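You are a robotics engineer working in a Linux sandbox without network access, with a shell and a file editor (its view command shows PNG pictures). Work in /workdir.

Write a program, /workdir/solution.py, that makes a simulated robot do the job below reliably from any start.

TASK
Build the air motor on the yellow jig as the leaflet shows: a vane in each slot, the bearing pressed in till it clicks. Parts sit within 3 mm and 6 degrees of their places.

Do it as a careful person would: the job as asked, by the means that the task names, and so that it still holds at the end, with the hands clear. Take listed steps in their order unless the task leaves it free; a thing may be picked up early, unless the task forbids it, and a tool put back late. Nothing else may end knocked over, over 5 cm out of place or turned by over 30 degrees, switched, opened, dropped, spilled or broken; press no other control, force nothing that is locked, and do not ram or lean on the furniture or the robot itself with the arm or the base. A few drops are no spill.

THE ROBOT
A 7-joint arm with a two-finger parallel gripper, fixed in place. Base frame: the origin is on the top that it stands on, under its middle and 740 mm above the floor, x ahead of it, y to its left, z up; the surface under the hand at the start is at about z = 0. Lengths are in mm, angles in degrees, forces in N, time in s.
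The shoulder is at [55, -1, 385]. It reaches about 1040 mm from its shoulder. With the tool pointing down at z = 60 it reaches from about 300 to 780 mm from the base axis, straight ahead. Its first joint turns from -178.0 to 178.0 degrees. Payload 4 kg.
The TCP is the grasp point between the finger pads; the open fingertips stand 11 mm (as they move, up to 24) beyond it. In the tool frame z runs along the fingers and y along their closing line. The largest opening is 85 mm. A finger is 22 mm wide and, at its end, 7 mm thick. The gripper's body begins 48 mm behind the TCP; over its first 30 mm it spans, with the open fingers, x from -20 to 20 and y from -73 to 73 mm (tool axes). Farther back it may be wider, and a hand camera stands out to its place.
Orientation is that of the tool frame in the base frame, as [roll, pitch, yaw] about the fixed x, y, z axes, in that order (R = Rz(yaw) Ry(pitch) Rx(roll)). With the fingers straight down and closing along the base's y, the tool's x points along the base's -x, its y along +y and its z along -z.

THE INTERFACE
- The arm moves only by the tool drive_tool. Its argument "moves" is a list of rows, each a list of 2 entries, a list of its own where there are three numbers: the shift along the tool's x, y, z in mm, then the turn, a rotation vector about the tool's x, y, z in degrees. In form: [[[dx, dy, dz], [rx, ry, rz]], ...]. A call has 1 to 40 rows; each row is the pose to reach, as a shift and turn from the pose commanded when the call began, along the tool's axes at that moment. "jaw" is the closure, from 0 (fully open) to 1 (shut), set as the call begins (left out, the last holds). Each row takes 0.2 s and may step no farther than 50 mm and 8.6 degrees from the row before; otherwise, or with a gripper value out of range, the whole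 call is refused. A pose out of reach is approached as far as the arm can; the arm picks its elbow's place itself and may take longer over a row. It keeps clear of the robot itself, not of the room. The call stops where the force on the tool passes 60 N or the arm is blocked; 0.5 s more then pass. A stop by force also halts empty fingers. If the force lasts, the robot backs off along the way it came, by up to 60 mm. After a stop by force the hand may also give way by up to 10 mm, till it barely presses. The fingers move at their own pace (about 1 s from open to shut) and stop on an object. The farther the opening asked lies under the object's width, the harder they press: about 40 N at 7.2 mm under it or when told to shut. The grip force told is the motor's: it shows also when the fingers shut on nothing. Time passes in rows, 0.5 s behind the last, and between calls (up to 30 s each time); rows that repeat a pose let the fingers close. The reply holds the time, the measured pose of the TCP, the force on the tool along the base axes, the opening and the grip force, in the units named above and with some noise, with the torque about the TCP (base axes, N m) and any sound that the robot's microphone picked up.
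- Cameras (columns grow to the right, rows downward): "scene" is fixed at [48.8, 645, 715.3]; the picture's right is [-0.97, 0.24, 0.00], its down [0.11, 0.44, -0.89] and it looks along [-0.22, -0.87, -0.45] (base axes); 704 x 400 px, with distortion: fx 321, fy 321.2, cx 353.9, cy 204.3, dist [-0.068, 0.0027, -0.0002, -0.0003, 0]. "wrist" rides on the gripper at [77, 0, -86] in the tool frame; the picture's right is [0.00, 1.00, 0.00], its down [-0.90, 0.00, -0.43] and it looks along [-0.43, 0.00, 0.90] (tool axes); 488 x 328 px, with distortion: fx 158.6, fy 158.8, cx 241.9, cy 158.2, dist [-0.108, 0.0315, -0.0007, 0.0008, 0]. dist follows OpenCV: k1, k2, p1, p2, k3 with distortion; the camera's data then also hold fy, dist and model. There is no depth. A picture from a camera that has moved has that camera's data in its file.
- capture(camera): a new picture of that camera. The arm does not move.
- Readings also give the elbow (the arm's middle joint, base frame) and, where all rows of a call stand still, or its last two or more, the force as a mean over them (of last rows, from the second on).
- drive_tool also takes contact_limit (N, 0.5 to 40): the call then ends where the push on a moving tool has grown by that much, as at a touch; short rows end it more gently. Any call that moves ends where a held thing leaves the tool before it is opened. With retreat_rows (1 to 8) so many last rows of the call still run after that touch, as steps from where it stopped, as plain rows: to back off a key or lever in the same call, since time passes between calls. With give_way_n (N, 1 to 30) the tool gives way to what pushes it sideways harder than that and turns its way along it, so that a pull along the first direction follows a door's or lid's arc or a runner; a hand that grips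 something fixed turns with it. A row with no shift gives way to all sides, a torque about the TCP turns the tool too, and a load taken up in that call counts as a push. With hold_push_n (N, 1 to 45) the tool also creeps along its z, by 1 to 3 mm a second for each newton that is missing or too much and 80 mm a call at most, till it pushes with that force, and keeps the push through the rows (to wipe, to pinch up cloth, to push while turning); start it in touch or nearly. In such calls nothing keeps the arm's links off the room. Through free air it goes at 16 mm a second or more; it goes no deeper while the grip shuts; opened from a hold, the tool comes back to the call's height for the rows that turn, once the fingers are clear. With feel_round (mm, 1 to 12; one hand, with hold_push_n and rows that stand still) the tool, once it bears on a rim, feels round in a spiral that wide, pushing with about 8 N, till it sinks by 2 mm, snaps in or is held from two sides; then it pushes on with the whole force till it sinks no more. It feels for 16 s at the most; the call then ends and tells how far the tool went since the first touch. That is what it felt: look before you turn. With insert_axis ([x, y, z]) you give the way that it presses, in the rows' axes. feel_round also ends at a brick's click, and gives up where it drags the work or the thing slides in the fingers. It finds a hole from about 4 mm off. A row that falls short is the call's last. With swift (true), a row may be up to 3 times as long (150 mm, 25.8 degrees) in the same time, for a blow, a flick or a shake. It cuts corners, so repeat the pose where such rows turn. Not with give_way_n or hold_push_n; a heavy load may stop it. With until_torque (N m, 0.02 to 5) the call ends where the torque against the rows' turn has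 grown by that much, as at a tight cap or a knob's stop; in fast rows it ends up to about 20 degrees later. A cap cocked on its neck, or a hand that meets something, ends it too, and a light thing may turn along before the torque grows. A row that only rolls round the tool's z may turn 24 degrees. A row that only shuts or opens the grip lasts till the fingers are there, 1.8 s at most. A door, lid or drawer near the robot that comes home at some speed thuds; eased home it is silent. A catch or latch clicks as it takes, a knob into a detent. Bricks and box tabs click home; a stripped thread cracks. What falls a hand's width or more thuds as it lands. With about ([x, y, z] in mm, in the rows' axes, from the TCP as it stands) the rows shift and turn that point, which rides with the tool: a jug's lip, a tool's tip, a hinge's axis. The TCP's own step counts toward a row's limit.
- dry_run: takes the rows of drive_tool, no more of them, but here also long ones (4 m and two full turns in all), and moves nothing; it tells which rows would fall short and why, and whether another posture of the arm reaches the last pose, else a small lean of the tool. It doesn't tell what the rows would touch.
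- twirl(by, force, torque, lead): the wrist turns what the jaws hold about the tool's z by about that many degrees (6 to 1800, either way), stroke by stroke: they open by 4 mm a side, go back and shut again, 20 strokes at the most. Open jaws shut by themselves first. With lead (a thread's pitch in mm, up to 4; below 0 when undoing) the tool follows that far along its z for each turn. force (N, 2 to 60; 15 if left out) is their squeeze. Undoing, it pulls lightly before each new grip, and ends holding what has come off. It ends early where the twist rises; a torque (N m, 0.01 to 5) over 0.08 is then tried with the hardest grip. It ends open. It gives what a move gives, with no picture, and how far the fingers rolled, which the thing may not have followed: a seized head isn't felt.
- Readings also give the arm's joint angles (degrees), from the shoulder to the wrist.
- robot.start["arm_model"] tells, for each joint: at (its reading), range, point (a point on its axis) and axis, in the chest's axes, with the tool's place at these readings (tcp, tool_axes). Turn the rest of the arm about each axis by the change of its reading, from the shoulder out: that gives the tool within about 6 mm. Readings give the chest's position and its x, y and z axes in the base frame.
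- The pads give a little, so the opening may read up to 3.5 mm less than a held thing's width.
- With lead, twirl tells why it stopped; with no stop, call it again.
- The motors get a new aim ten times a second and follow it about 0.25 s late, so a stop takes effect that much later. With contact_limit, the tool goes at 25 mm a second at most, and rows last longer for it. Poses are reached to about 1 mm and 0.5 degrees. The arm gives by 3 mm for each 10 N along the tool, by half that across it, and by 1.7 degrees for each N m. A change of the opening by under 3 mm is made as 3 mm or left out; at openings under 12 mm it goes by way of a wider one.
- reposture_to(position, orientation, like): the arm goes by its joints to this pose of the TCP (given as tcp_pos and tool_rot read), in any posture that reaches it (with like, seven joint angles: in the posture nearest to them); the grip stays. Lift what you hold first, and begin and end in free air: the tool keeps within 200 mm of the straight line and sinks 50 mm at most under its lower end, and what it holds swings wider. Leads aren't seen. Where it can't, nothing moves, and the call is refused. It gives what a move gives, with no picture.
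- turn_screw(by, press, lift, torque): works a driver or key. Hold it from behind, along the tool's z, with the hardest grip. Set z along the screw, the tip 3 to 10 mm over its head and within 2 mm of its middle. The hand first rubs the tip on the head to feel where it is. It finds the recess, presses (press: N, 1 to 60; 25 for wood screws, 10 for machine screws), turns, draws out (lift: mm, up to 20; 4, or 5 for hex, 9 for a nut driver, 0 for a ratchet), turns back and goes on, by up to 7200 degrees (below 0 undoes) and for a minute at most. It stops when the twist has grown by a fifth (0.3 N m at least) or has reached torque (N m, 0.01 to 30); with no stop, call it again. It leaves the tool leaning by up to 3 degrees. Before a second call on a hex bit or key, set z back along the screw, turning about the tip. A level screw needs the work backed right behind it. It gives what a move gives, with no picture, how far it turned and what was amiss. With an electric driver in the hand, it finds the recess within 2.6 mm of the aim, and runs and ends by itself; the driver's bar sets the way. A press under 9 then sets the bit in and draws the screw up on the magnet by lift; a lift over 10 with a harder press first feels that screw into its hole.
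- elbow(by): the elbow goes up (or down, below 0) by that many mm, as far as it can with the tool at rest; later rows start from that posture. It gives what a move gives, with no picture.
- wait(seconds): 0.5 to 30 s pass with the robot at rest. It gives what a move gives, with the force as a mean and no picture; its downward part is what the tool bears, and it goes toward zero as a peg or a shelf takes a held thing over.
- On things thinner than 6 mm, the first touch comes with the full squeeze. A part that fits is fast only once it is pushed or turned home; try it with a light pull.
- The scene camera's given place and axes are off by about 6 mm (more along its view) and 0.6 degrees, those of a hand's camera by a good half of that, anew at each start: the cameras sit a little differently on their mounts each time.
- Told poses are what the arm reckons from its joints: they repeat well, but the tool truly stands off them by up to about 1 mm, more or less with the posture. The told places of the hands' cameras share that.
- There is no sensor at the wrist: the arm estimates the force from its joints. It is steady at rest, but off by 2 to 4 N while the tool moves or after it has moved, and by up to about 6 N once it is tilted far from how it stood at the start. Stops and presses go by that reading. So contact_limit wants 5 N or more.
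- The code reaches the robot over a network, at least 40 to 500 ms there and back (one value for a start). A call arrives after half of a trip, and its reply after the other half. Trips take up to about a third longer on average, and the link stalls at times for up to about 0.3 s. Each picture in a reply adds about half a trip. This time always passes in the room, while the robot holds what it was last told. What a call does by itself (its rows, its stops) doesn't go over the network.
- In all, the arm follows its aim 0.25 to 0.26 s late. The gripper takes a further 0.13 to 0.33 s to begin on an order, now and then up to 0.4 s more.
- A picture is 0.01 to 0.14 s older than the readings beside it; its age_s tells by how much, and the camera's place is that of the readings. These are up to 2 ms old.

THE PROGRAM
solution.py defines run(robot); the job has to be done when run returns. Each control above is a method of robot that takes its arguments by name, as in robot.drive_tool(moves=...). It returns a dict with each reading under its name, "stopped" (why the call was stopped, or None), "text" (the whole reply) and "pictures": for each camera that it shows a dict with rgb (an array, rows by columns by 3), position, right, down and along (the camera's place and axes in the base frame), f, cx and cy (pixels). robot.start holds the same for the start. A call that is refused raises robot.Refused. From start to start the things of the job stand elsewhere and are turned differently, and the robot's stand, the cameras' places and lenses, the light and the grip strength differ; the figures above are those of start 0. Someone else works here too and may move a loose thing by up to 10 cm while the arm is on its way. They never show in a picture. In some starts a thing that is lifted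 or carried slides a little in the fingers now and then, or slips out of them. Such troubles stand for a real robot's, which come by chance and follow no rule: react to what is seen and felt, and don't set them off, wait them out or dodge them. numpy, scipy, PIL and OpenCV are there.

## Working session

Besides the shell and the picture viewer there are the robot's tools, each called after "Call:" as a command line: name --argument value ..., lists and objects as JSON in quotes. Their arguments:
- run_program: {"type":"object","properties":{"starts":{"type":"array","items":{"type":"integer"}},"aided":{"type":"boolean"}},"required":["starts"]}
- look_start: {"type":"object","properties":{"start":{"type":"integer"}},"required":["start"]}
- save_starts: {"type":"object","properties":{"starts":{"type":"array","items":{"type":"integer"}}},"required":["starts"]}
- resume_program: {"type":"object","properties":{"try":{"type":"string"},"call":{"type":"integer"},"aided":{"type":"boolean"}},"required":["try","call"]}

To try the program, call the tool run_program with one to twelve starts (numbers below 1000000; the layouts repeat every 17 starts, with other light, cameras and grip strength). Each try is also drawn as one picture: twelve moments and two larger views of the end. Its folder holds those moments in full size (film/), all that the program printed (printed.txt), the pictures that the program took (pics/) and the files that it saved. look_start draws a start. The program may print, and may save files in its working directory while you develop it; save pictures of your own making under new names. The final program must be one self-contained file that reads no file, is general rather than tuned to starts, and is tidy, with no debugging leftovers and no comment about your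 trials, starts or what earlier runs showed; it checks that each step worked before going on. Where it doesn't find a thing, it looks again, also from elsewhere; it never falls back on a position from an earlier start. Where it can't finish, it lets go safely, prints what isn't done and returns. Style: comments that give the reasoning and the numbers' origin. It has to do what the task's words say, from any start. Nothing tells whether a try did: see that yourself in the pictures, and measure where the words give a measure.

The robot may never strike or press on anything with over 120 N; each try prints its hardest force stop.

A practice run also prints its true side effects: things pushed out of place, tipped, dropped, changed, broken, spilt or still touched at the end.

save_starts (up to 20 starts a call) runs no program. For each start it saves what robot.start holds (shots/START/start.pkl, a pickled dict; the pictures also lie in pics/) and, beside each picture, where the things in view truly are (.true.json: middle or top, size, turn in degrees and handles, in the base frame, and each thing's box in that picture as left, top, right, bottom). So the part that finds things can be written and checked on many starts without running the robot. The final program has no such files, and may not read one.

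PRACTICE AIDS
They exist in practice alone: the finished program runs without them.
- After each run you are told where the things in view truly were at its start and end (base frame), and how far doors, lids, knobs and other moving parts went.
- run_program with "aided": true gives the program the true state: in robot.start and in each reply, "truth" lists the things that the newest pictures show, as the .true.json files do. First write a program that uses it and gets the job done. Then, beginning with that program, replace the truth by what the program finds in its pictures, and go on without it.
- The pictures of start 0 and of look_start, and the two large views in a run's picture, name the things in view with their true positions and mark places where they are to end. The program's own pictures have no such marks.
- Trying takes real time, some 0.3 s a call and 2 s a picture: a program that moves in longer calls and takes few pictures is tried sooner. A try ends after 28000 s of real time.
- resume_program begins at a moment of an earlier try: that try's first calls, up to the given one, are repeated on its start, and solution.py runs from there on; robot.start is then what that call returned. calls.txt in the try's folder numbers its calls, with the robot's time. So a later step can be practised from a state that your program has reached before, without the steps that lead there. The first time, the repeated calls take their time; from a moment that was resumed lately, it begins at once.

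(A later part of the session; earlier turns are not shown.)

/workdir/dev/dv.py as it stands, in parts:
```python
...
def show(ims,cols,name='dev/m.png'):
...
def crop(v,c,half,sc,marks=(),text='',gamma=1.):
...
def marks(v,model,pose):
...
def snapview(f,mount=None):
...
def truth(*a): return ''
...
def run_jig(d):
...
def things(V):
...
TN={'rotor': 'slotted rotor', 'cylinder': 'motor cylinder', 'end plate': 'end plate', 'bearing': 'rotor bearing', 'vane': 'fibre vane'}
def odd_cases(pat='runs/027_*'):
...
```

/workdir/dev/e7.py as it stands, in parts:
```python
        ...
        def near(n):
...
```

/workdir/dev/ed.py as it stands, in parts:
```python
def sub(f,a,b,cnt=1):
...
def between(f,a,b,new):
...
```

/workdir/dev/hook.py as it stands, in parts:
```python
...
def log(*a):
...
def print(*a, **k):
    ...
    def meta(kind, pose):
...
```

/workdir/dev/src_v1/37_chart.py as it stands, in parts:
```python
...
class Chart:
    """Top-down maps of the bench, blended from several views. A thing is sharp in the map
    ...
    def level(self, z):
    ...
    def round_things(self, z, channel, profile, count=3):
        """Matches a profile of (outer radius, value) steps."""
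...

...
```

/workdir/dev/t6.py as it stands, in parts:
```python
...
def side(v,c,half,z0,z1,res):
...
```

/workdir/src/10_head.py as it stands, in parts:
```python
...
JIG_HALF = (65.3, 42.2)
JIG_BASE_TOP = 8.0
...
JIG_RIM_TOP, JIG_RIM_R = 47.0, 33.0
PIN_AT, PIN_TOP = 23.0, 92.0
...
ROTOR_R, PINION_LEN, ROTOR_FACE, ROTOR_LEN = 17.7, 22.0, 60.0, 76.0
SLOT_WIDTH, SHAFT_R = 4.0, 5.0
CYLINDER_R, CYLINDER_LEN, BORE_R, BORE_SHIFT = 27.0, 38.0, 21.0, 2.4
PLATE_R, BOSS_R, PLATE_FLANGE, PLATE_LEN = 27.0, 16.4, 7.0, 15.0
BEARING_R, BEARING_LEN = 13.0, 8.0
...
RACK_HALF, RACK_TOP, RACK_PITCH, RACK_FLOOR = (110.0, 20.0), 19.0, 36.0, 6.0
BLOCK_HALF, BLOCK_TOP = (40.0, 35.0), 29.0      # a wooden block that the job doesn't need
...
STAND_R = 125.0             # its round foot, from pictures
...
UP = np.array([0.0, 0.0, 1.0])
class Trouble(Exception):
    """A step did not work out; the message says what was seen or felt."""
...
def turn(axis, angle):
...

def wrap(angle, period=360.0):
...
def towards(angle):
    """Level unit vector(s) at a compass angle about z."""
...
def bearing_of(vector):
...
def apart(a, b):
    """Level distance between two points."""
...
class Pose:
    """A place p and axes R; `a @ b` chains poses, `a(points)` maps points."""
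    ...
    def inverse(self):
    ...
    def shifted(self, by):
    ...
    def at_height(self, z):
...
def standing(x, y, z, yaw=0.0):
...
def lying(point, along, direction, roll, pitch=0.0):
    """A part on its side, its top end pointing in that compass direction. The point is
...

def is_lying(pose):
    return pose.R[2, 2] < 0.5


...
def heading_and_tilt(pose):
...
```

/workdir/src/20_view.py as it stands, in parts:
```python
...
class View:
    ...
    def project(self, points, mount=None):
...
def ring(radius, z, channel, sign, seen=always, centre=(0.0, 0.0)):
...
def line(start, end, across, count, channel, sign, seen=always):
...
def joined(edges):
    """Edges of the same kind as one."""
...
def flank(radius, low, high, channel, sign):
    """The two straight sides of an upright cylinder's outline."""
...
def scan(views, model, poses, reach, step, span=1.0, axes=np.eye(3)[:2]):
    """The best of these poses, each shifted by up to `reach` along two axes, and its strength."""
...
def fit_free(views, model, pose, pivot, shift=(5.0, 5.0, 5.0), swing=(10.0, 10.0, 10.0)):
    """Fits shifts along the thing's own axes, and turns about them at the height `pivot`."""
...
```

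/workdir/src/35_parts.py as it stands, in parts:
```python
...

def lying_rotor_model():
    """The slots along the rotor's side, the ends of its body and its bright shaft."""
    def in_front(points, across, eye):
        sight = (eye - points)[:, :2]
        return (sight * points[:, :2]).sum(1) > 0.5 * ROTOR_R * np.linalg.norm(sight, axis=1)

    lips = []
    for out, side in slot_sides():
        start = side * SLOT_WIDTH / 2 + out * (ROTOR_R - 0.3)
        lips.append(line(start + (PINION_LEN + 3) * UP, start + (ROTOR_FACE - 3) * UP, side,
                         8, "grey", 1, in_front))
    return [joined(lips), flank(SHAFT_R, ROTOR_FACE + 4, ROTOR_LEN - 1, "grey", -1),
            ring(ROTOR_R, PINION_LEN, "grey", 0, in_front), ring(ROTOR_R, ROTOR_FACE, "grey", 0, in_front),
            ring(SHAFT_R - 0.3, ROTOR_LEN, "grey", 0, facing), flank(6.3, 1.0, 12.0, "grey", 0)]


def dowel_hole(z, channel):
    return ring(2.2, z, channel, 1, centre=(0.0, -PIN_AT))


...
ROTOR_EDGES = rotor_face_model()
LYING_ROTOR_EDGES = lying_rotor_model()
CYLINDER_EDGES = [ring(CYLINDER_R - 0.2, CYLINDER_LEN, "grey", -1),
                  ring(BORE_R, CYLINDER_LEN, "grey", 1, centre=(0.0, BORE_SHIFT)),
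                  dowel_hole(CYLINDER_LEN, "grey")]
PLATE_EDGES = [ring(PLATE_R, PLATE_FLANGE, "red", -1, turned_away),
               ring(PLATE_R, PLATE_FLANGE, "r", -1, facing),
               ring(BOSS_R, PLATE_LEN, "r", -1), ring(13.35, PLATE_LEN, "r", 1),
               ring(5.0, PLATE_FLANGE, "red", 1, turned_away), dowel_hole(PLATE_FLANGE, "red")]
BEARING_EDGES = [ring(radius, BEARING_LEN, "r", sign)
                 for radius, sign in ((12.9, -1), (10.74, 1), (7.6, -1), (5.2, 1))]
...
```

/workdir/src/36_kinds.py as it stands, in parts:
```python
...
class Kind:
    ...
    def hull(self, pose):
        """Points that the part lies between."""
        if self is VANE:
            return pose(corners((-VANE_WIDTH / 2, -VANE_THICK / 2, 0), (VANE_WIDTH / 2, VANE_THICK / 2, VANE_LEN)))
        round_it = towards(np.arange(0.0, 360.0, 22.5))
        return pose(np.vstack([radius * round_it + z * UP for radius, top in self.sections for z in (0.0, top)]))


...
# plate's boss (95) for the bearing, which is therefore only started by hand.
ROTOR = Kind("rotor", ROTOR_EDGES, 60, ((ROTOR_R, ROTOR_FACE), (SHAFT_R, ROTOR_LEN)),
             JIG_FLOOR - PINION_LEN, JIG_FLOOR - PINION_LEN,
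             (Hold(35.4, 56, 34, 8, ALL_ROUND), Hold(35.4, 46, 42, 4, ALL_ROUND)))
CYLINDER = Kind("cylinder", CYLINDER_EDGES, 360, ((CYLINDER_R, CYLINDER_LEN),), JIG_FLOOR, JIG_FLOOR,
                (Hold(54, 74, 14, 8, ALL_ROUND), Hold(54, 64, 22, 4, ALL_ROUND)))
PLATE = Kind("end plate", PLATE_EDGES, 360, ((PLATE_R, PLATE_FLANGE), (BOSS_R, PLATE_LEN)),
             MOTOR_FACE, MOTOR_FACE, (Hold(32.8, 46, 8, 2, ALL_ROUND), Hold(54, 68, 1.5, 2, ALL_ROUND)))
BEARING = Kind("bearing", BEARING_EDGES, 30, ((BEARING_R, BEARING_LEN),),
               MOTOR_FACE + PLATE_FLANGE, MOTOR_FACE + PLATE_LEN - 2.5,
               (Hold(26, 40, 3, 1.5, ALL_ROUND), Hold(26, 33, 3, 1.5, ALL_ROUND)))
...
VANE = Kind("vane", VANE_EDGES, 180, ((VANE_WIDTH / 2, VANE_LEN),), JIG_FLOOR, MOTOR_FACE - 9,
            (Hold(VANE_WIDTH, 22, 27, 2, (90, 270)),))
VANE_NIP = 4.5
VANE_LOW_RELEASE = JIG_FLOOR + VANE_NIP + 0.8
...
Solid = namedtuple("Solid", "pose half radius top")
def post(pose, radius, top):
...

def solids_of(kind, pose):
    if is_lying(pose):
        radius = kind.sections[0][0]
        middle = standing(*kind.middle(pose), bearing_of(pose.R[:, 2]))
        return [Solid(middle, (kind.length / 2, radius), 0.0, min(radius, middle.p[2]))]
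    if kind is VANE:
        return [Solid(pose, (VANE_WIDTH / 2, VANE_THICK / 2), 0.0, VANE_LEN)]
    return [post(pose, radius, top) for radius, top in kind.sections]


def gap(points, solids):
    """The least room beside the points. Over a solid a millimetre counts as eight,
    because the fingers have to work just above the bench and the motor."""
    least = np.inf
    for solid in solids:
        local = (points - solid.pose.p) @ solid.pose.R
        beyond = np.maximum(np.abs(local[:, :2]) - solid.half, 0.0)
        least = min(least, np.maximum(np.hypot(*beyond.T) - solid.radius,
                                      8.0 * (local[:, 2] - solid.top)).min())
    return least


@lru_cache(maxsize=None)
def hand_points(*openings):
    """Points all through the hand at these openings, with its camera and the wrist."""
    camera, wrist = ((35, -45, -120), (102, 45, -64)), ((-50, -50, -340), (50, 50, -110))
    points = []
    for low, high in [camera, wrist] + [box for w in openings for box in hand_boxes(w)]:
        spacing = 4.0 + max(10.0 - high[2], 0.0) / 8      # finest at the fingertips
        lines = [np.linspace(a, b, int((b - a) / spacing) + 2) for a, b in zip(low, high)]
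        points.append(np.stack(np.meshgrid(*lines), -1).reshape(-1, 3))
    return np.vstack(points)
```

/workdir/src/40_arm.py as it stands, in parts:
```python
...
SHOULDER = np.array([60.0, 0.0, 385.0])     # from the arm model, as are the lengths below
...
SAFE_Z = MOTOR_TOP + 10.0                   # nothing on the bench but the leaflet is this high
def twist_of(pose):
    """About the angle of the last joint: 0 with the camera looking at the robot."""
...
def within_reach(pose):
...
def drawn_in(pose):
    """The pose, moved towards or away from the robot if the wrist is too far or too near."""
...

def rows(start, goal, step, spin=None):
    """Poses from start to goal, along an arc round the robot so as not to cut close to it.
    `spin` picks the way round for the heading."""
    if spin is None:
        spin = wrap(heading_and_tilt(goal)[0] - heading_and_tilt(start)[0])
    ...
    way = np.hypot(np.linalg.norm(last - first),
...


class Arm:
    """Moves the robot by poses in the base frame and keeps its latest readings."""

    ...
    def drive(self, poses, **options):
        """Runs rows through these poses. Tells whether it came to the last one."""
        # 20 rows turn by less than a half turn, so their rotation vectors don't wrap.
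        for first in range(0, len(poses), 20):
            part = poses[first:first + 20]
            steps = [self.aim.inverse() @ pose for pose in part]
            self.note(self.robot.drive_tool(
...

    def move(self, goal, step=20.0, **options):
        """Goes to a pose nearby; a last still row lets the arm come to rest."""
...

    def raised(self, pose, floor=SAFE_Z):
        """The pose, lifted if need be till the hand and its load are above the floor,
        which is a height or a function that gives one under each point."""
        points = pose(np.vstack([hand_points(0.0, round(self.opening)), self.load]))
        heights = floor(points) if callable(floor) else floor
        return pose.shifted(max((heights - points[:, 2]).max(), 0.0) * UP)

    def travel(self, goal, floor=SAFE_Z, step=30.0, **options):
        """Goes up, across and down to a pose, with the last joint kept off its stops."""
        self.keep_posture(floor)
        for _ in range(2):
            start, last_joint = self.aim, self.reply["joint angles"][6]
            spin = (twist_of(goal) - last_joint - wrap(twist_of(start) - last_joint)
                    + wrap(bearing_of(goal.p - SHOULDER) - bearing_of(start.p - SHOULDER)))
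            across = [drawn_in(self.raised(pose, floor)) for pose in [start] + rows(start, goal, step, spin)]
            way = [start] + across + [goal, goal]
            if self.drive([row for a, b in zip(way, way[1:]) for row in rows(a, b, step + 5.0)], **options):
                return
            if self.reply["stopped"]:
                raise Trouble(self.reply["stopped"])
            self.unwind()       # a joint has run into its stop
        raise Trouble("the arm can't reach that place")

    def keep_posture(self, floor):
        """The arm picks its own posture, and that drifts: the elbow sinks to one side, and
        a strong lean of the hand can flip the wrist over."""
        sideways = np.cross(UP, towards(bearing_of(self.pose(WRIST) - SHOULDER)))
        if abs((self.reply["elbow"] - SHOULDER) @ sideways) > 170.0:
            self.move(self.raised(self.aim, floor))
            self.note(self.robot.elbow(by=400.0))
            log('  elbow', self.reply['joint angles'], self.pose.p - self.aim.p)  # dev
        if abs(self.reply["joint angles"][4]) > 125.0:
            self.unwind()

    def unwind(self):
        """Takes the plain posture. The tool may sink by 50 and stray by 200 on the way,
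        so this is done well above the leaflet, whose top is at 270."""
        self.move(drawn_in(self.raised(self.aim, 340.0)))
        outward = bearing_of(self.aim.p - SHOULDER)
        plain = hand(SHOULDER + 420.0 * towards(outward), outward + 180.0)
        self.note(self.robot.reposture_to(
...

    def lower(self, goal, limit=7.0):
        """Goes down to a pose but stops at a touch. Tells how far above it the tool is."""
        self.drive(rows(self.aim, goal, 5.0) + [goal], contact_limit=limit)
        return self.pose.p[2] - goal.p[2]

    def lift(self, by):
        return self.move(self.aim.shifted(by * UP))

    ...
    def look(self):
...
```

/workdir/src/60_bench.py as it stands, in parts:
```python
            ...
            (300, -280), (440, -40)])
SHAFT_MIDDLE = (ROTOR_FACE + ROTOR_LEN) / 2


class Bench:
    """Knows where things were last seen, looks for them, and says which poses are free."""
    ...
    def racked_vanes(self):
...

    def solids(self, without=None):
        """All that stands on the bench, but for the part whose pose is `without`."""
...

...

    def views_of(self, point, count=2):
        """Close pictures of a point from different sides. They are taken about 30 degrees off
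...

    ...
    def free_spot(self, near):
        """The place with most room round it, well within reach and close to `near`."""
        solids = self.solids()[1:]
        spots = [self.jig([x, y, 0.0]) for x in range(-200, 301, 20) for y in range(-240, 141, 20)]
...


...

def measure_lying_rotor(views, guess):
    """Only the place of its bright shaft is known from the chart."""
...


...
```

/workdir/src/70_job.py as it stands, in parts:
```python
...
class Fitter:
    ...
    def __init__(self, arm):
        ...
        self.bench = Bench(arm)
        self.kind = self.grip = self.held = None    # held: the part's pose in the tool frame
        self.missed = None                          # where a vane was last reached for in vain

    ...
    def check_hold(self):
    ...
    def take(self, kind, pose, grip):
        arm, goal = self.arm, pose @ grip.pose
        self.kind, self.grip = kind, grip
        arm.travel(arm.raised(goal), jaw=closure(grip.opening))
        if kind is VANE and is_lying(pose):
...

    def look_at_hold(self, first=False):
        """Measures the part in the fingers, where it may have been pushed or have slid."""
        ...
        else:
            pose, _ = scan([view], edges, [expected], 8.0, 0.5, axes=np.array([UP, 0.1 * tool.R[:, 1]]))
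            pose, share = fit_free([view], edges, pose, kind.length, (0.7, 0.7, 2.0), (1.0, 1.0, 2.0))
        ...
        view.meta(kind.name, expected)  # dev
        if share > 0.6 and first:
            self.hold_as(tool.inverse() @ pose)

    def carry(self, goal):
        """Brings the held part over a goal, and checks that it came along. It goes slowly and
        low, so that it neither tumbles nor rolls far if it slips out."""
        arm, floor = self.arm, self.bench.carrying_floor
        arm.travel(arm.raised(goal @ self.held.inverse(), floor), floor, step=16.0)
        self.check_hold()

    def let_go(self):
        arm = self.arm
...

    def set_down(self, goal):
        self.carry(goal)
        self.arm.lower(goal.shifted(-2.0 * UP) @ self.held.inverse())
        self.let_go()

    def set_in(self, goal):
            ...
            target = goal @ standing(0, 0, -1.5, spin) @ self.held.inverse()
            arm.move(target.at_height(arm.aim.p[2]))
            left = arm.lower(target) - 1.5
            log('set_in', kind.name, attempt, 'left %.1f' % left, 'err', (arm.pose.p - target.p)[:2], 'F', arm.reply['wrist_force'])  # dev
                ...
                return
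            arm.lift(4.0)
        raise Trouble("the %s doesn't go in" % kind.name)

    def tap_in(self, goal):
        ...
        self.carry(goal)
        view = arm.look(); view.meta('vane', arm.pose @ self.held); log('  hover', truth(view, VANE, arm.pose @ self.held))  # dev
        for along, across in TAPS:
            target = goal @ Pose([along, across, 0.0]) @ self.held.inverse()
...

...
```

```bash
cd /workdir && cp -r src dev/src_v2 && cat dev/ed.py && cat > /tmp/p1.py <<'EOF'
exec(open('dev/ed.py').read())
sub('src/10_head.py', "SLOT_WIDTH, SHAFT_R = 4.0, 5.0", "SLOT_WIDTH, SHAFT_R, PINION_R = 4.0, 5.0, 6.3")
sub('src/35_parts.py', "flank(6.3, 1.0", "flank(PINION_R, 1.0")
f = 'src/36_kinds.py'
sub(f, '''        """Points that the part lies between."""''', '''        """Points that the part lies between; a round one's also cover its faces."""''')
sub(f, '''        round_it = towards(np.arange(0.0, 360.0, 22.5))
        return pose(np.vstack([radius * round_it + z * UP for radius, top in self.sections for z in (0.0, top)]))
''', '''        disc = np.vstack([share * towards(np.arange(0.0, 360.0, 22.5)) for share in (1.0, 0.4)])
        lows = [0.0] + [top for _, top in self.sections]
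        return pose(np.vstack([radius * disc + z * UP
                               for (radius, top), low in zip(self.sections, lows) for z in (low, top)]))
''')
sub(f, "((ROTOR_R, ROTOR_FACE), (SHAFT_R, ROTOR_LEN)),", "((PINION_R, PINION_LEN), (ROTOR_R, ROTOR_FACE), (SHAFT_R, ROTOR_LEN)),")
sub(f, "VANE_NIP = 4.5", "VANE_NIP = 9.0")
between(f, "def solids_of(", "@lru_cache", '''def solids_of(kind, pose):
    if kind is not VANE and is_upright(pose):
        return [post(pose, radius, top) for radius, top in kind.sections]
    middle = standing(*kind.middle(pose)[:2], 0.0, bearing_of(pose.R[:, 2]) if is_lying(pose) else pose.yaw)
    *half, top = np.abs(middle.inverse()(kind.hull(pose))).max(0)
    return [Solid(middle, half, 0.0, top)]


def beside_and_above(points, solid):
    local = (points - solid.pose.p) @ solid.pose.R
    beyond = np.maximum(np.abs(local[:, :2]) - solid.half, 0.0)
    return np.hypot(*beyond.T) - solid.radius, local[:, 2] - solid.top


def gap(points, solids):
    """The least room beside the points. Over a solid a millimetre counts as eight,
    because the fingers have to work just above the bench and the motor."""
    return min(np.maximum(beside, 8.0 * above).min()
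               for beside, above in (beside_and_above(points, solid) for solid in solids))


def rise_over(points, solids):
    """How far the points must rise to pass 7 over the bench and 13 over or beside the solids,
    which allows for the corners that the arm cuts and for a part that has slid down a little.
    Farther from a solid the way falls off by 2 in 1."""
    return max([7.0 - points[:, 2].min()]
               + [(13.0 - above - 2.0 * np.maximum(beside - 13.0, 0.0)).max()
                  for beside, above in (beside_and_above(points, solid) for solid in solids)])


''')
sub('src/10_head.py', '''def is_lying(pose):
    return pose.R[2, 2] < 0.5
''', '''def is_upright(pose):
    return pose.R[2, 2] > 0.999


def is_lying(pose):
    return abs(pose.R[2, 2]) < 0.5
''')
f = 'src/40_arm.py'
between(f, "def rows(", "class Arm", '''def rows(start, goal, step, spin=None, bend=0.0):
    """Poses from start to goal, along an arc round the robot so as not to cut close to it.
    `spin` picks the way round for the heading, and `bend` swerves to one side.
    If the turning takes longer than the way, it gets a head start."""
    if spin is None:
        spin = wrap(heading_and_tilt(goal)[0] - heading_and_tilt(start)[0])
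    lean = Rotation.from_matrix(start.R.T @ turn("z", -spin) @ goal.R).as_rotvec(degrees=True)
    swing = wrap(bearing_of(goal.p - SHOULDER) - bearing_of(start.p - SHOULDER))
    first, last = start.p - SHOULDER, turn("z", -swing) @ (goal.p - SHOULDER)
    way = np.linalg.norm([*(last - first), np.pi * bend,
                          np.radians(swing) * max(np.hypot(*first[:2]), np.hypot(*last[:2]))])
    moving = int(way / step - 1e-6) + 1
    count = max(moving, int((abs(spin) + np.linalg.norm(lean)) / 8.0) + 1)
    swerve, poses = bend * towards(bearing_of(goal.p - start.p) + 90.0), []
    for left in range(count - 1, -1, -1):
        gone, turned = max(1.0 - left / moving, 0.0), 1.0 - left / count
        poses.append(Pose(
            SHOULDER + turn("z", gone * swing) @ (first + gone * (last - first)) + np.sin(np.pi * gone) * swerve,
            turn("z", turned * spin) @ start.R @ Rotation.from_rotvec(turned * lean, degrees=True).as_matrix()))
    return poses


''')
between(f, "    def raised(", "    def keep_posture", '''    def raised(self, pose, floor=SAFE_Z):
        """The pose, lifted if need be till the hand and its load are above the floor,
        which is a height or a list of solids."""
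        points = pose(np.vstack([hand_points(0.0, round(self.opening)), self.load]))
        rise = floor - points[:, 2].min() if np.isscalar(floor) else rise_over(points, floor)
        return pose.shifted(max(rise, 0.0) * UP)

    def across(self, goal, floor, step, bend=0.0):
        """The poses that lead up and across to over a goal, with the last joint kept off its stops."""
        start, last_joint = self.aim, self.reply["joint angles"][6]
        spin = (twist_of(goal) - last_joint - wrap(twist_of(start) - last_joint)
                + wrap(bearing_of(goal.p - SHOULDER) - bearing_of(start.p - SHOULDER)))
        return [drawn_in(self.raised(pose, floor)) for pose in [start] + rows(start, goal, step, spin, bend)]

    def follow(self, way_of, floor, step, **options):
        """Goes through the poses that way_of() gives, from a good posture."""
        self.keep_posture(floor)
        for _ in range(2):
            way = [self.aim] + way_of()
            if self.drive([row for a, b in zip(way, way[1:] + way[-1:]) for row in rows(a, b, step)], **options):
                return
            if self.reply["stopped"]:
                raise Trouble(self.reply["stopped"])
            self.unwind()       # a joint has run into its stop
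        raise Trouble("the arm can't reach that place")

    def travel(self, goal, floor=SAFE_Z, **options):
        """Goes up, across and down to a pose."""
        self.follow(lambda: self.across(goal, floor, 30.0) + [goal], floor, 35.0, **options)

    def carry(self, goal, solids):
        """Brings the load over a goal. It goes slowly, and by the lowest way round and over
        the solids, so that a part that slips out neither tumbles nor rolls far."""
        def lowest_way():
            low = goal.at_height(min(goal.p[2], self.aim.p[2]))
            ways = [self.across(low, solids, 16.0, bend) for bend in (0, 40, -40, 80, -80, 120, -120)]
            return min(ways, key=lambda way: sum(pose.p[2] - low.p[2] + 500.0 * (not within_reach(pose))
                                                 for pose in way))
        self.follow(lowest_way, solids, 21.0)

''')
between(f, "    def lower(", "    def lift", '''    def lower(self, goal, limit=7.0):
        """Goes over a pose and down to it, but stops at a touch. Tells how far above it the tool is."""
        over = goal.at_height(self.aim.p[2])
        self.drive(rows(self.aim, over, 5.0) + [over] + rows(over, goal, 5.0) + [goal], contact_limit=limit)
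        return self.pose.p[2] - goal.p[2]

''')
f = 'src/60_bench.py'
between(f, "    def solids(self", "    def views_of", '''    def things(self, without=None):
        """All that stands on the bench, but for the part whose pose is `without`."""
        jig = self.jig
        solids = [Solid(jig, JIG_HALF, 0.0, JIG_BASE_TOP), post(jig, JIG_RIM_R, JIG_RIM_TOP),
                  post(jig @ Pose([0, -PIN_AT, 0]), 1.75, PIN_TOP)]
        solids += [post(jig @ Pose([x, 0, 0]), 8.0, 15.0) for x in (-50, 50)]       # its bolts
        if self.leaflet:    # 420 by 328, leaning back at 54 degrees; grown by 15
            solids.append(Solid(self.leaflet @ Pose(R=turn("x", 54.0)) @ Pose([0, 164, 0]), (210, 164), 15.0, 15.0))
        solids += [Solid(block, BLOCK_HALF, 2.0, BLOCK_TOP) for block in self.guesses["block"][:1]]
        solids += [Solid(rack, RACK_HALF, 0.5, RACK_TOP) for rack in self.guesses["rack"][:1]]
        parts = [(kind, pose) for kind in (ROTOR, CYLINDER, PLATE, BEARING)
                 for pose in ([self.built[kind]] if kind in self.built else self.guesses[kind][:1])]
        for kind, pose in parts + [(VANE, pose) for pose in self.racked_vanes()]:
            if without is None or np.linalg.norm(pose.p - without.p) > 1.0:
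                solids += solids_of(kind, pose)
        return solids

    def solids(self, without=None):
        return [BENCH_TOP, STAND] + self.things(without)

''')
sub(f, "solids = self.solids()[1:]", "solids = self.things()")
sub(f, "SHAFT_MIDDLE = (ROTOR_FACE + ROTOR_LEN) / 2\n", """SHAFT_MIDDLE = (ROTOR_FACE + ROTOR_LEN) / 2
BENCH_TOP = post(Pose(), 5000.0, -1.0)
STAND = post(Pose(), STAND_R + 27.0, 300.0)     # the arm refuses to bring the hand any nearer
""")
f = 'src/70_job.py'
sub(f, "        self.kind, self.grip = kind, grip\n", "        self.kind, self.grip, self.origin = kind, grip, pose\n")
sub(f, "        self.kind = self.grip = self.held = None    # held: the part's pose in the tool frame\n", "        self.kind = self.grip = self.origin = None  # the part in hand, and where it was taken\n        self.held = None                            # its pose in the tool frame\n")
between(f, "    def carry(self", "    def let_go", '''    def carry(self, goal):
        """Brings the held part over a goal, and checks that it came along."""
        self.arm.carry(goal @ self.held.inverse(), self.bench.things(without=self.origin))
        self.check_hold()

''')
sub(f, '''        self.carry(goal)
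        self.look_at_hold()
        for attempt''', '''        # Brought in a little to the back, the rotor need not be lifted over the dowel pin.
        self.carry(goal.shifted(20.0 * self.bench.jig.R[:, 1]) if kind is ROTOR else goal)
        for attempt''')
sub(f, '''            arm.move(target.at_height(arm.aim.p[2]))
            left = arm.lower(target) - 1.5''', '''            left = arm.lower(target) - 1.5''')
sub(f, '''            arm.lift(4.0)
''', '''            arm.lift(4.0)
            self.look_at_hold()
''')
sub(f, '''            arm.move(target.at_height(arm.aim.p[2]))
            left = arm.lower(target)''', '''            left = arm.lower(target)''')
sub(f, '''        view = arm.look(); view.meta('vane', arm.pose @ self.held); log('  hover', truth(view, VANE, arm.pose @ self.held))  # dev
''', '')
sub(f, "        if share > 0.6 and first:\n", "        # Up in the air one picture is less sure, so only a clear slide is taken over.\n        if share > 0.6 and (first or np.linalg.norm(kind.middle(pose) - kind.middle(expected)) > 2.0):\n")
sub(f, "scan([view], edges, [expected], 8.0, 0.5, axes", "scan([view], edges, [expected], 12.0, 0.5, axes")
EOF
python3 /tmp/p1.py && grep -n 'is_lying\|R\[2, 2\]' src/*.py | cut -c1-170
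```

```text
def sub(f,a,b,cnt=1):
    f='/workdir/'+f; s=open(f).read(); assert a in s,(f,a); open(f,'w').write(s.replace(a,b,cnt))
def between(f,a,b,new):
    f='/workdir/'+f; s=open(f).read(); i=s.index(a); j=s.index(b,i) if b else len(s); open(f,'w').write(s[:i]+new+s[j:])
src/10_head.py:120:    return pose.R[2, 2] > 0.999
src/10_head.py:123:def is_lying(pose):
src/10_head.py:124:    return abs(pose.R[2, 2]) < 0.5
src/36_kinds.py:135:    if not is_lying(pose):
src/36_kinds.py:155:    middle = standing(*kind.middle(pose)[:2], 0.0, bearing_of(pose.R[:, 2]) if is_lying(pose) else pose.yaw)
src/40_arm.py:20:    if not 265.0 < stretch < 718.0 or abs(twist) > 145.0 or pose.R[2, 2] > -0.55:
src/60_bench.py:122:            fits = measure_lying_rotor(views, guess) if is_lying(guess) else measure_upright(views, kind, guess)
src/60_bench.py:124:        log('measure', kind.name, kind.middle(pose), round(pose.yaw, 1), 'share %.2f' % share, 'tilt %.0f roll %.0f' % (np.degrees(np.arccos(pose.R[2,
src/60_bench.py:219:        upward = pose.R[:, 2] * np.sign(pose.R[2, 2])
src/70_job.py:61:        if kind is VANE and is_lying(pose):
src/70_job.py:82:        edges = LYING_ROTOR_EDGES if is_lying(expected) else kind.edges
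src/70_job.py:156:        if kind is VANE and pose.R[2, 2] > 0.99:
src/70_job.py:179:            if kind is VANE and abs(goal.R[2, 2]) > 0.99:
src/70_job.py:197:                and not is_lying(pose) and (kind.period < 360 or abs(wrap(off.yaw)) < 5.0))
src/70_job.py:271:        if is_lying(pose) and (again or not route):
src/70_job.py:306:        if not is_lying(pose) and play(slots[-1]) > 2.5:
```

```bash
cd /workdir && cat > /tmp/p2.py <<'EOF'
exec(open('dev/ed.py').read())
sub('src/40_arm.py', '''        for first in range(0, len(poses), 20):
            part = poses[first:first + 20]
''', '''        # The short call comes first, so that the pause between calls isn't near the goal.
        for end in range(len(poses) % 20 or 20, len(poses) + 1, 20):
            part = poses[max(end - 20, 0):end]
''')
EOF
python3 /tmp/p2.py; cat > dev/t30.py <<'EOF'
exec(open('/workdir/dev/dv.py').read())
for i,(d,k,V,t) in enumerate(odd_cases()): print(i,d,k.name,np.round(t['centre']),t['tilt'],len(V),end=' | ')
print(len(hand_points(0.0,54)))
EOF
python3 dev/t30.py
```

```text
0 start0 rotor [ 271. -351.   18.] 90 3 | 1 start0 cylinder [ 466. -145.   27.] 90 3 | 2 start0 end plate [ 389. -378.    8.] 0 3 | 3 start0 bearing [ 578. -167.    4.] 0 3 | 4 start10 rotor [ 492. -152.   38.] 0 3 | 5 start10 cylinder [ 437. -350.   29.] 26 3 | 6 start10 end plate [ 563. -155.    8.] 0 3 | 7 start10 bearing [507. -45.   4.] 0 3 | 8 start11 rotor [ 426. -101.   18.] 90 3 | 9 start11 cylinder [449. 193.  27.] 90 3 | 10 start11 end plate [ 383. -187.    8.] 0 3 | 11 start11 bearing [ 518. -145.    4.] 0 3 | 12 start12 rotor [ 511. -135.   18.] 90 3 | 13 start12 cylinder [409. -53.  19.] 180 3 | 14 start12 end plate [ 567. -291.    8.] 0 3 | 15 start12 bearing [ 325. -307.    4.] 0 3 | 16 start16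 rotor [ 540. -279.   18.] 90 3 | 17 start16 cylinder [ 477. -364.   27.] 90 3 | 18 start16 end plate [ 463. -124.   14.] 14 3 | 19 start16 bearing [590. -51.   4.] 0 3 | 20 start2 rotor [ 252. -261.   18.] 90 3 | 21 start2 cylinder [ 474. -194.   23.] 9 3 | 22 start2 end plate [ 412. -263.   13.] 12 3 | 23 start2 bearing [ 543. -341.    4.] 180 3 | 24 start7 rotor [ 527. -257.   38.] 0 3 | 25 start7 cylinder [ 291. -292.   27.] 90 3 | 26 start7 end plate [ 367. -269.    8.] 0 3 | 27 start7 bearing [ 572. -283.    4.] 0 3 | 5486
```

```bash
cd /workdir && cat > /tmp/p3.py <<'EOF'
exec(open('dev/ed.py').read())
f = 'src/35_parts.py'
sub(f, '''def lying_rotor_model():
    """The slots along the rotor's side, the ends of its body and its bright shaft."""
    def in_front(points, across, eye):
        sight = (eye - points)[:, :2]
        return (sight * points[:, :2]).sum(1) > 0.5 * ROTOR_R * np.linalg.norm(sight, axis=1)

''', '''def in_front(points, across, eye):
    """The part's round side is within 60 degrees of facing the camera here."""
    sight, out = (eye - points)[:, :2], points[:, :2]
    return (sight * out).sum(1) > 0.5 * np.linalg.norm(out, axis=1) * np.linalg.norm(sight, axis=1)


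def lying_rotor_model():
    """The slots along the rotor's side, the ends of its body and its bright shaft."""
''')
sub(f, '''def dowel_hole(''', '''def lying_cylinder_model():
    """Its outline and the six dark ports on its thin side, which is on top when it has rolled to rest."""
    ports = []
    for angle in (62.0, 90.0, 118.0):
        for z in (11.0, 27.0):
            out = towards(angle)
            middle, half = CYLINDER_R * out + z * UP, (3.0 * np.cross(UP, out), 3.7 * UP)
            for across, along in (half, half[::-1]):
                ports += [line(middle + s * across - 0.5 * along, middle + s * across + 0.5 * along,
                               s * across / np.linalg.norm(across), 3, "grey", 1, in_front) for s in (-1, 1)]
    return [joined(ports), flank(CYLINDER_R, 2.0, CYLINDER_LEN - 2.0, "grey", 0),
            ring(CYLINDER_R, 0.0, "grey", 0, in_front), ring(CYLINDER_R, CYLINDER_LEN, "grey", 0, in_front)]


def dowel_hole(''')
sub(f, "PLATE_EDGES = [", "LYING_CYLINDER_EDGES = lying_cylinder_model()\nPLATE_EDGES = [")
sub(f, "BEARING_EDGES = [", '''OVERTURNED_PLATE_EDGES = [ring(PLATE_R, 0.0, "red", -1, turned_away), ring(PLATE_R, 0.0, "r", -1, facing),
                          ring(5.3, 0.0, "red", 1), dowel_hole(0.0, "red")]
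BEARING_EDGES = [''')
f = 'src/60_bench.py'
sub(f, "def measure_lying_rotor(", '''def measure_tumbled(views, kind, edges, attitudes, near):
    """A part that has fallen has roughly one of these attitudes, but may lie on something or
    lean on it. It is searched for by place, then by lean, then by its turn about its own axis."""
    pivot = Pose(np.vstack([edge.points for edge in edges])[:, 2].mean() * UP)
    poses = [Pose(near, axes) @ Pose(-kind.length / 2 * UP) for axes in attitudes]
    poses = [pose.shifted((near[2] + rise - kind.hull(pose)[:, 2].min()) * UP)
             for pose in poses for rise in range(0, 25, 6)]
    pose, _ = scan(views, edges, poses, 18.0, 3.0, span=2.0)
    leans = [Rotation.from_rotvec([x, y, 0], degrees=True).as_matrix()
             for x in range(-40, 41, 8) for y in range(-40, 41, 8) if np.hypot(x, y) < 42]
    poses = [Pose((pose @ pivot).p + rise * UP, lean @ pose.R) @ pivot.inverse()
             for lean in leans for rise in (-4, 0, 4)]
    pose, _ = scan(views, edges, poses, 4.5, 1.5, span=1.5)
    pose, _ = scan(views, edges, [pose @ standing(0, 0, 0, yaw) for yaw in range(0, kind.period, 5)], 3.0, 1.0)
    return fit_free(views, edges, pose, pivot.p[2])


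def measure_lying_rotor(''')
EOF
python3 /tmp/p3.py; cat > dev/t31.py <<'EOF'
exec(open('/workdir/dev/dv.py').read())
C=odd_cases()
for d,ns in (('025_start3',(80,81)),('026_start4',(66,67)),('026_start6',(45,46))):
    V=[snapview(glob.glob(f'runs/{d}/snap_{n:03d}*')[0]) for n in ns]; C.append((d,PLATE,V,[t for v in V for t in v.truth if t['name']=='end plate'][0]))
UPR=[turn('z',y) for y in (0,120,240)]
H={ROTOR:[(ROTOR_EDGES,[turn('z',y) for y in (0,20,40)]),(LYING_ROTOR_EDGES,[lying(np.zeros(3),0,a,r).R for a in range(0,360,12) for r in (0,30)])],
 CYLINDER:[(CYLINDER_EDGES,UPR),(LYING_CYLINDER_EDGES,[lying(np.zeros(3),0,a,90).R for a in range(0,180,10)])],
 PLATE:[(PLATE_EDGES,UPR[:1]),(OVERTURNED_PLATE_EDGES,[turn('x',180)])],BEARING:[(BEARING_EDGES,UPR[:1])]}
rng=np.random.default_rng(0); ims=[]
for i in (map(int,sys.argv[1:]) if sys.argv[1:] else range(len(C))):
    d,k,V,t=C[i]; near=np.r_[t['centre'][:2]+rng.uniform(-9,9,2),0]; o=[]; t0=time.time(); F=[]
    for E,A in H[k]:
        p,s=measure_tumbled(V,k,E,A,near); F.append((s,E,p)); o.append('%.2f e%.1f t%.0f'%(s,np.linalg.norm(k.middle(p)-t['centre']),np.degrees(np.arccos(p.R[2,2]))))
    print(i,k.name,'tilt',t['tilt'],o,'%.0fs'%(time.time()-t0),flush=True)
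    s,E,p=max(F,key=lambda f:f[0])
    if t['tilt']%180 or (k is PLATE and t['tilt']): ims.append(crop(V[0],V[0].project(k.middle(p)),42,3,marks(V[0],E,p),'%d %.2f'%(i,s)))
show(ims,6)
EOF
python3 dev/t31.py
```

```text
Traceback (most recent call last):
  File "/workdir/dev/t31.py", line 4, in <module>
    V=[snapview(glob.glob(f'runs/{d}/snap_{n:03d}*')[0]) for n in ns]; C.append((d,PLATE,V,[t for v in V for t in v.truth if t['name']=='end plate'][0]))
                                                                                           ~~~~~~~~~~~~~~~~~~~~~~~~~~~~~~~~~~~~~~~~~~~~~~~~~~~~~~~~~^^^
IndexError: list index out of range
```

```bash
cd /workdir && python3 - <<'EOF'
s=open('dev/t31.py').read()
s=s.replace("for d,ns in (('025_start3',(80,81)),('026_start4',(66,67)),('026_start6',(45,46))):","for d,ns,c in (('025_start3',(80,81),(199.1,-409.2)),('026_start4',(66,67),(486.4,-39.3)),('026_start6',(45,46),(334.6,-158.4))):")
s=s.replace("[t for v in V for t in v.truth if t['name']=='end plate'][0]","dict(centre=np.r_[c,7.5],tilt=180)")
open('dev/t31.py','w').write(s)
EOF
python3 dev/t31.py
```

```text
0 rotor tilt 90 ['0.12 e20.6 t13', '0.60 e2.2 t92'] 8s
1 cylinder tilt 90 ['0.21 e19.4 t2', '0.90 e0.6 t90'] 6s
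2 end plate tilt 0 ['0.83 e0.8 t0', '0.82 e8.5 t179'] 5s
3 bearing tilt 0 ['0.83 e0.9 t1'] 2s
4 rotor tilt 0 ['0.78 e0.9 t1', '0.33 e15.2 t92'] 7s
5 cylinder tilt 26 ['0.94 e1.4 t26', '0.49 e5.5 t77'] 5s
6 end plate tilt 0 ['0.93 e0.5 t0', '0.94 e8.2 t179'] 6s
7 bearing tilt 0 ['0.98 e0.6 t1'] 2s
8 rotor tilt 90 ['0.15 e28.2 t5', '0.65 e1.2 t92'] 8s
9 cylinder tilt 90 ['0.30 e12.1 t40', '0.95 e1.1 t89'] 6s
10 end plate tilt 0 ['0.85 e1.0 t1', '0.84 e8.9 t179'] 5s
11 bearing tilt 0 ['0.88 e0.2 t1'] 2s
12 rotor tilt 90 ['0.17 e38.7 t11', '0.58 e2.6 t92'] 9s
13 cylinder tilt 180 ['0.94 e1.3 t1', '0.42 e5.9 t88'] 6s
14 end plate tilt 0 ['0.89 e1.5 t1', '0.87 e8.6 t179'] 5s
15 bearing tilt 0 ['0.97 e1.1 t0'] 2s
16 rotor tilt 90 ['0.19 e23.4 t6', '0.75 e0.4 t91'] 6s
17 cylinder tilt 90 ['0.20 e15.3 t26', '0.90 e0.5 t89'] 5s
18 end plate tilt 14 ['0.93 e0.5 t14', '0.90 e8.5 t166'] 5s
19 bearing tilt 0 ['0.98 e0.2 t1'] 2s
20 rotor tilt 90 ['0.19 e41.8 t14', '0.73 e0.5 t91'] 7s
21 cylinder tilt 9 ['0.91 e0.2 t9', '0.34 e3.4 t93'] 5s
22 end plate tilt 12 ['0.92 e0.7 t11', '0.87 e8.3 t169'] 5s
23 bearing tilt 180 ['0.99 e0.7 t0'] 3s
24 rotor tilt 0 ['0.89 e0.7 t1', '0.27 e23.3 t82'] 7s
25 cylinder tilt 90 ['0.20 e14.5 t24', '0.85 e0.6 t90'] 5s
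26 end plate tilt 0 ['0.82 e0.8 t0', '0.82 e8.4 t180'] 5s
27 bearing tilt 0 ['0.84 e0.5 t1'] 2s
28 end plate tilt 180 ['0.40 e7.9 t0', '0.90 e0.2 t180'] 4s
29 end plate tilt 180 ['0.48 e7.6 t0', '0.96 e0.3 t180'] 4s
30 end plate tilt 180 ['0.43 e7.6 t1', '0.83 e0.3 t179'] 3s
```

View /workdir/dev/m.png

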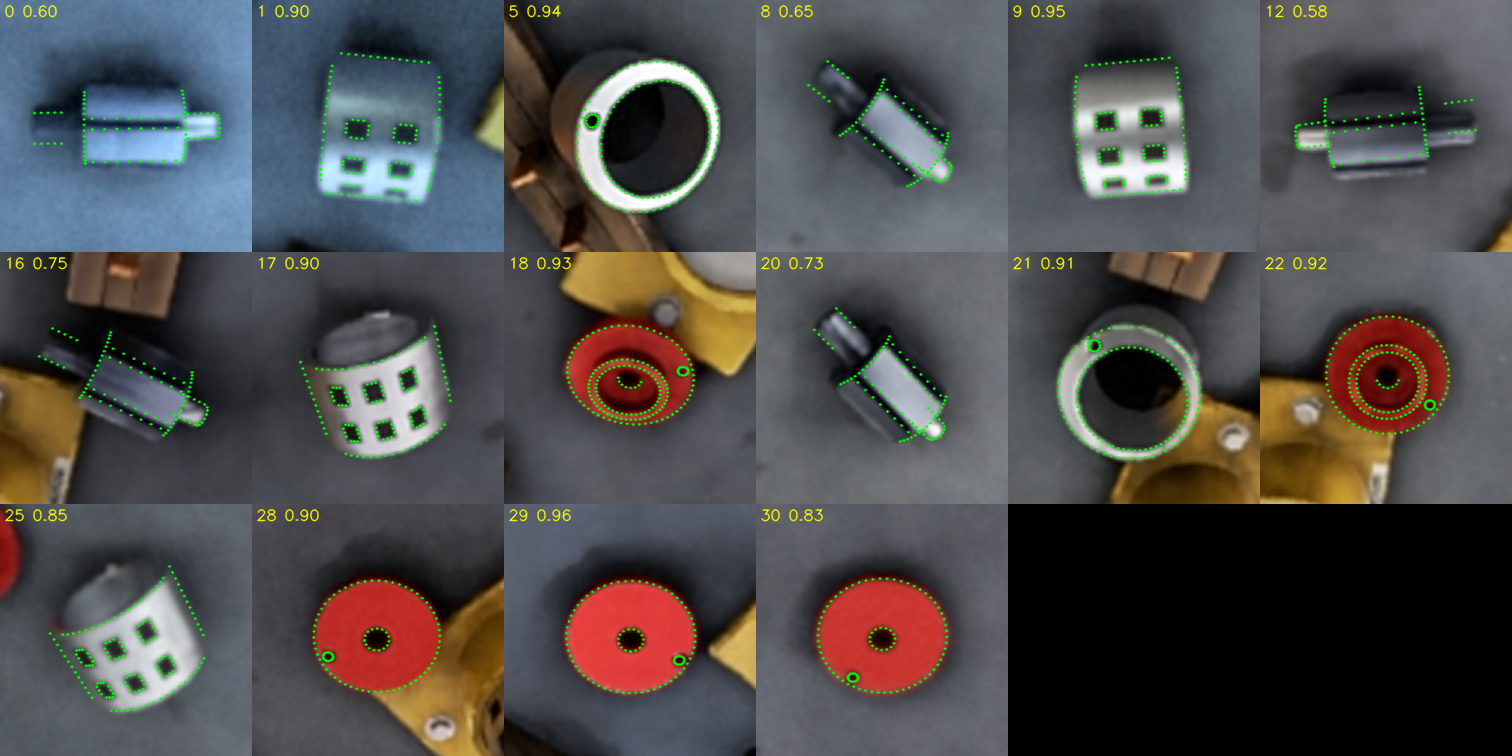

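```bash
cd /workdir && cat > dev/t32.py <<'EOF'
exec(open('/workdir/dev/dv.py').read())
ims=[]
for d in sorted(glob.glob('runs/027_*')):
    J=run_jig(d); F=sorted(f for f in glob.glob(d+'/snap_*look_down_on-run*') or glob.glob(d+'/snap_*look_down_on*'))[-8:]
    V=[snapview(f) for f in F]; T,_=things(V); ch=Chart(V,J); o=[]
    shaft_end = [(4.5, 180), (6, 100), (12, 50)]
    L={'rotor':[(ROTOR_LEN,"grey",shaft_end),(ROTOR_R,"grey",shaft_end)],
       'cylinder':[(CYLINDER_LEN,"grey",[(19, 20), (22, 80), (27, 150), (32, 85)]),(45.,"grey",[(19,160),(27,100),(40,80)]),(45.,"b",[(19,160),(27,100),(40,80)])],
       'end plate':[(BEARING_LEN,"red",[(27, 100), (35, 0)])],'bearing':[(BEARING_LEN, "r", [(5.2, 30), (7.6, 160), (10.7, 80), (12.9, 160), (16, 90)])]}
    for k in L:
        t=T.get(TN[k])
        if not t: o.append(k+' none'); continue
        s=k[:3]+'%d'%t['tilt']
        for looks in L[k]:
            R=ch.round_things(*looks,count=5); e=[apart(p,t['centre']) for _,p in R]; lim=40 if k=='rotor' else 20
            i=next((i for i,x in enumerate(e) if x<lim),None)
            s+=' [-%.2f]'%R[0][0] if i is None else ' [#%d %.2f e%.0f /%.2f]'%(i,R[i][0],e[i],R[1 if i==0 else 0][0])
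        o.append(s)
    print(d[9:],' '.join(o))
    l=ch.level(20.); ims.append(cv2.resize(np.dstack([l['r'],l['r']-l['red'],l['b']])[::-1]*1.2,None,fx=.6,fy=.6,interpolation=cv2.INTER_AREA))
show(ims,3)
EOF
python3 dev/t32.py
```

```text
start0 rot90 [#3 0.51 e9 /0.66] [#2 0.56 e34 /0.63] cyl90 [-0.40] [#0 0.69 e9 /0.48] [#0 0.67 e9 /0.67] end0 [#0 0.86 e1 /0.44] bea0 [#0 0.45 e0 /0.28]
start10 rot0 [#0 0.87 e2 /0.61] [#1 0.67 e22 /0.68] cyl26 [#0 0.83 e5 /0.42] [-0.50] [-0.69] end0 [#0 0.86 e1 /0.46] bea0 [#0 0.57 e2 /0.25]
start11 rot90 [#3 0.51 e17 /0.61] [#0 0.71 e32 /0.56] cyl90 [-0.52] [#0 0.70 e6 /0.52] [#0 0.69 e6 /0.68] end0 [#0 0.87 e1 /0.44] bea0 [#0 0.49 e0 /0.26]
start12 rot90 [#0 0.70 e21 /0.55] [#0 0.73 e32 /0.53] cyl180 [#0 0.80 e2 /0.41] [-0.46] [-0.66] end0 [#0 0.87 e2 /0.40] bea0 [#0 0.56 e1 /0.29]
start16 rot90 [-0.67] [#0 0.75 e33 /0.53] cyl90 [-0.39] [#0 0.74 e6 /0.52] [#0 0.73 e6 /0.68] end14 [#0 0.84 e1 /0.50] bea0 [#0 0.59 e1 /0.29]
start2 rot90 [-0.57] [#0 0.66 e32 /0.57] cyl9 [#0 0.80 e1 /0.41] [-0.49] [-0.67] end12 [#0 0.86 e1 /0.43] bea180 [#0 0.62 e1 /0.28]
start5 rotor none cylinder none end plate none bearing none
start7 rot0 [#0 0.81 e1 /0.54] [#0 0.62 e20 /0.55] cyl90 [-0.44] [#0 0.72 e6 /0.48] [#0 0.71 e6 /0.69] end0 [#0 0.86 e1 /0.43] bea0 [#0 0.45 e1 /0.33]
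```

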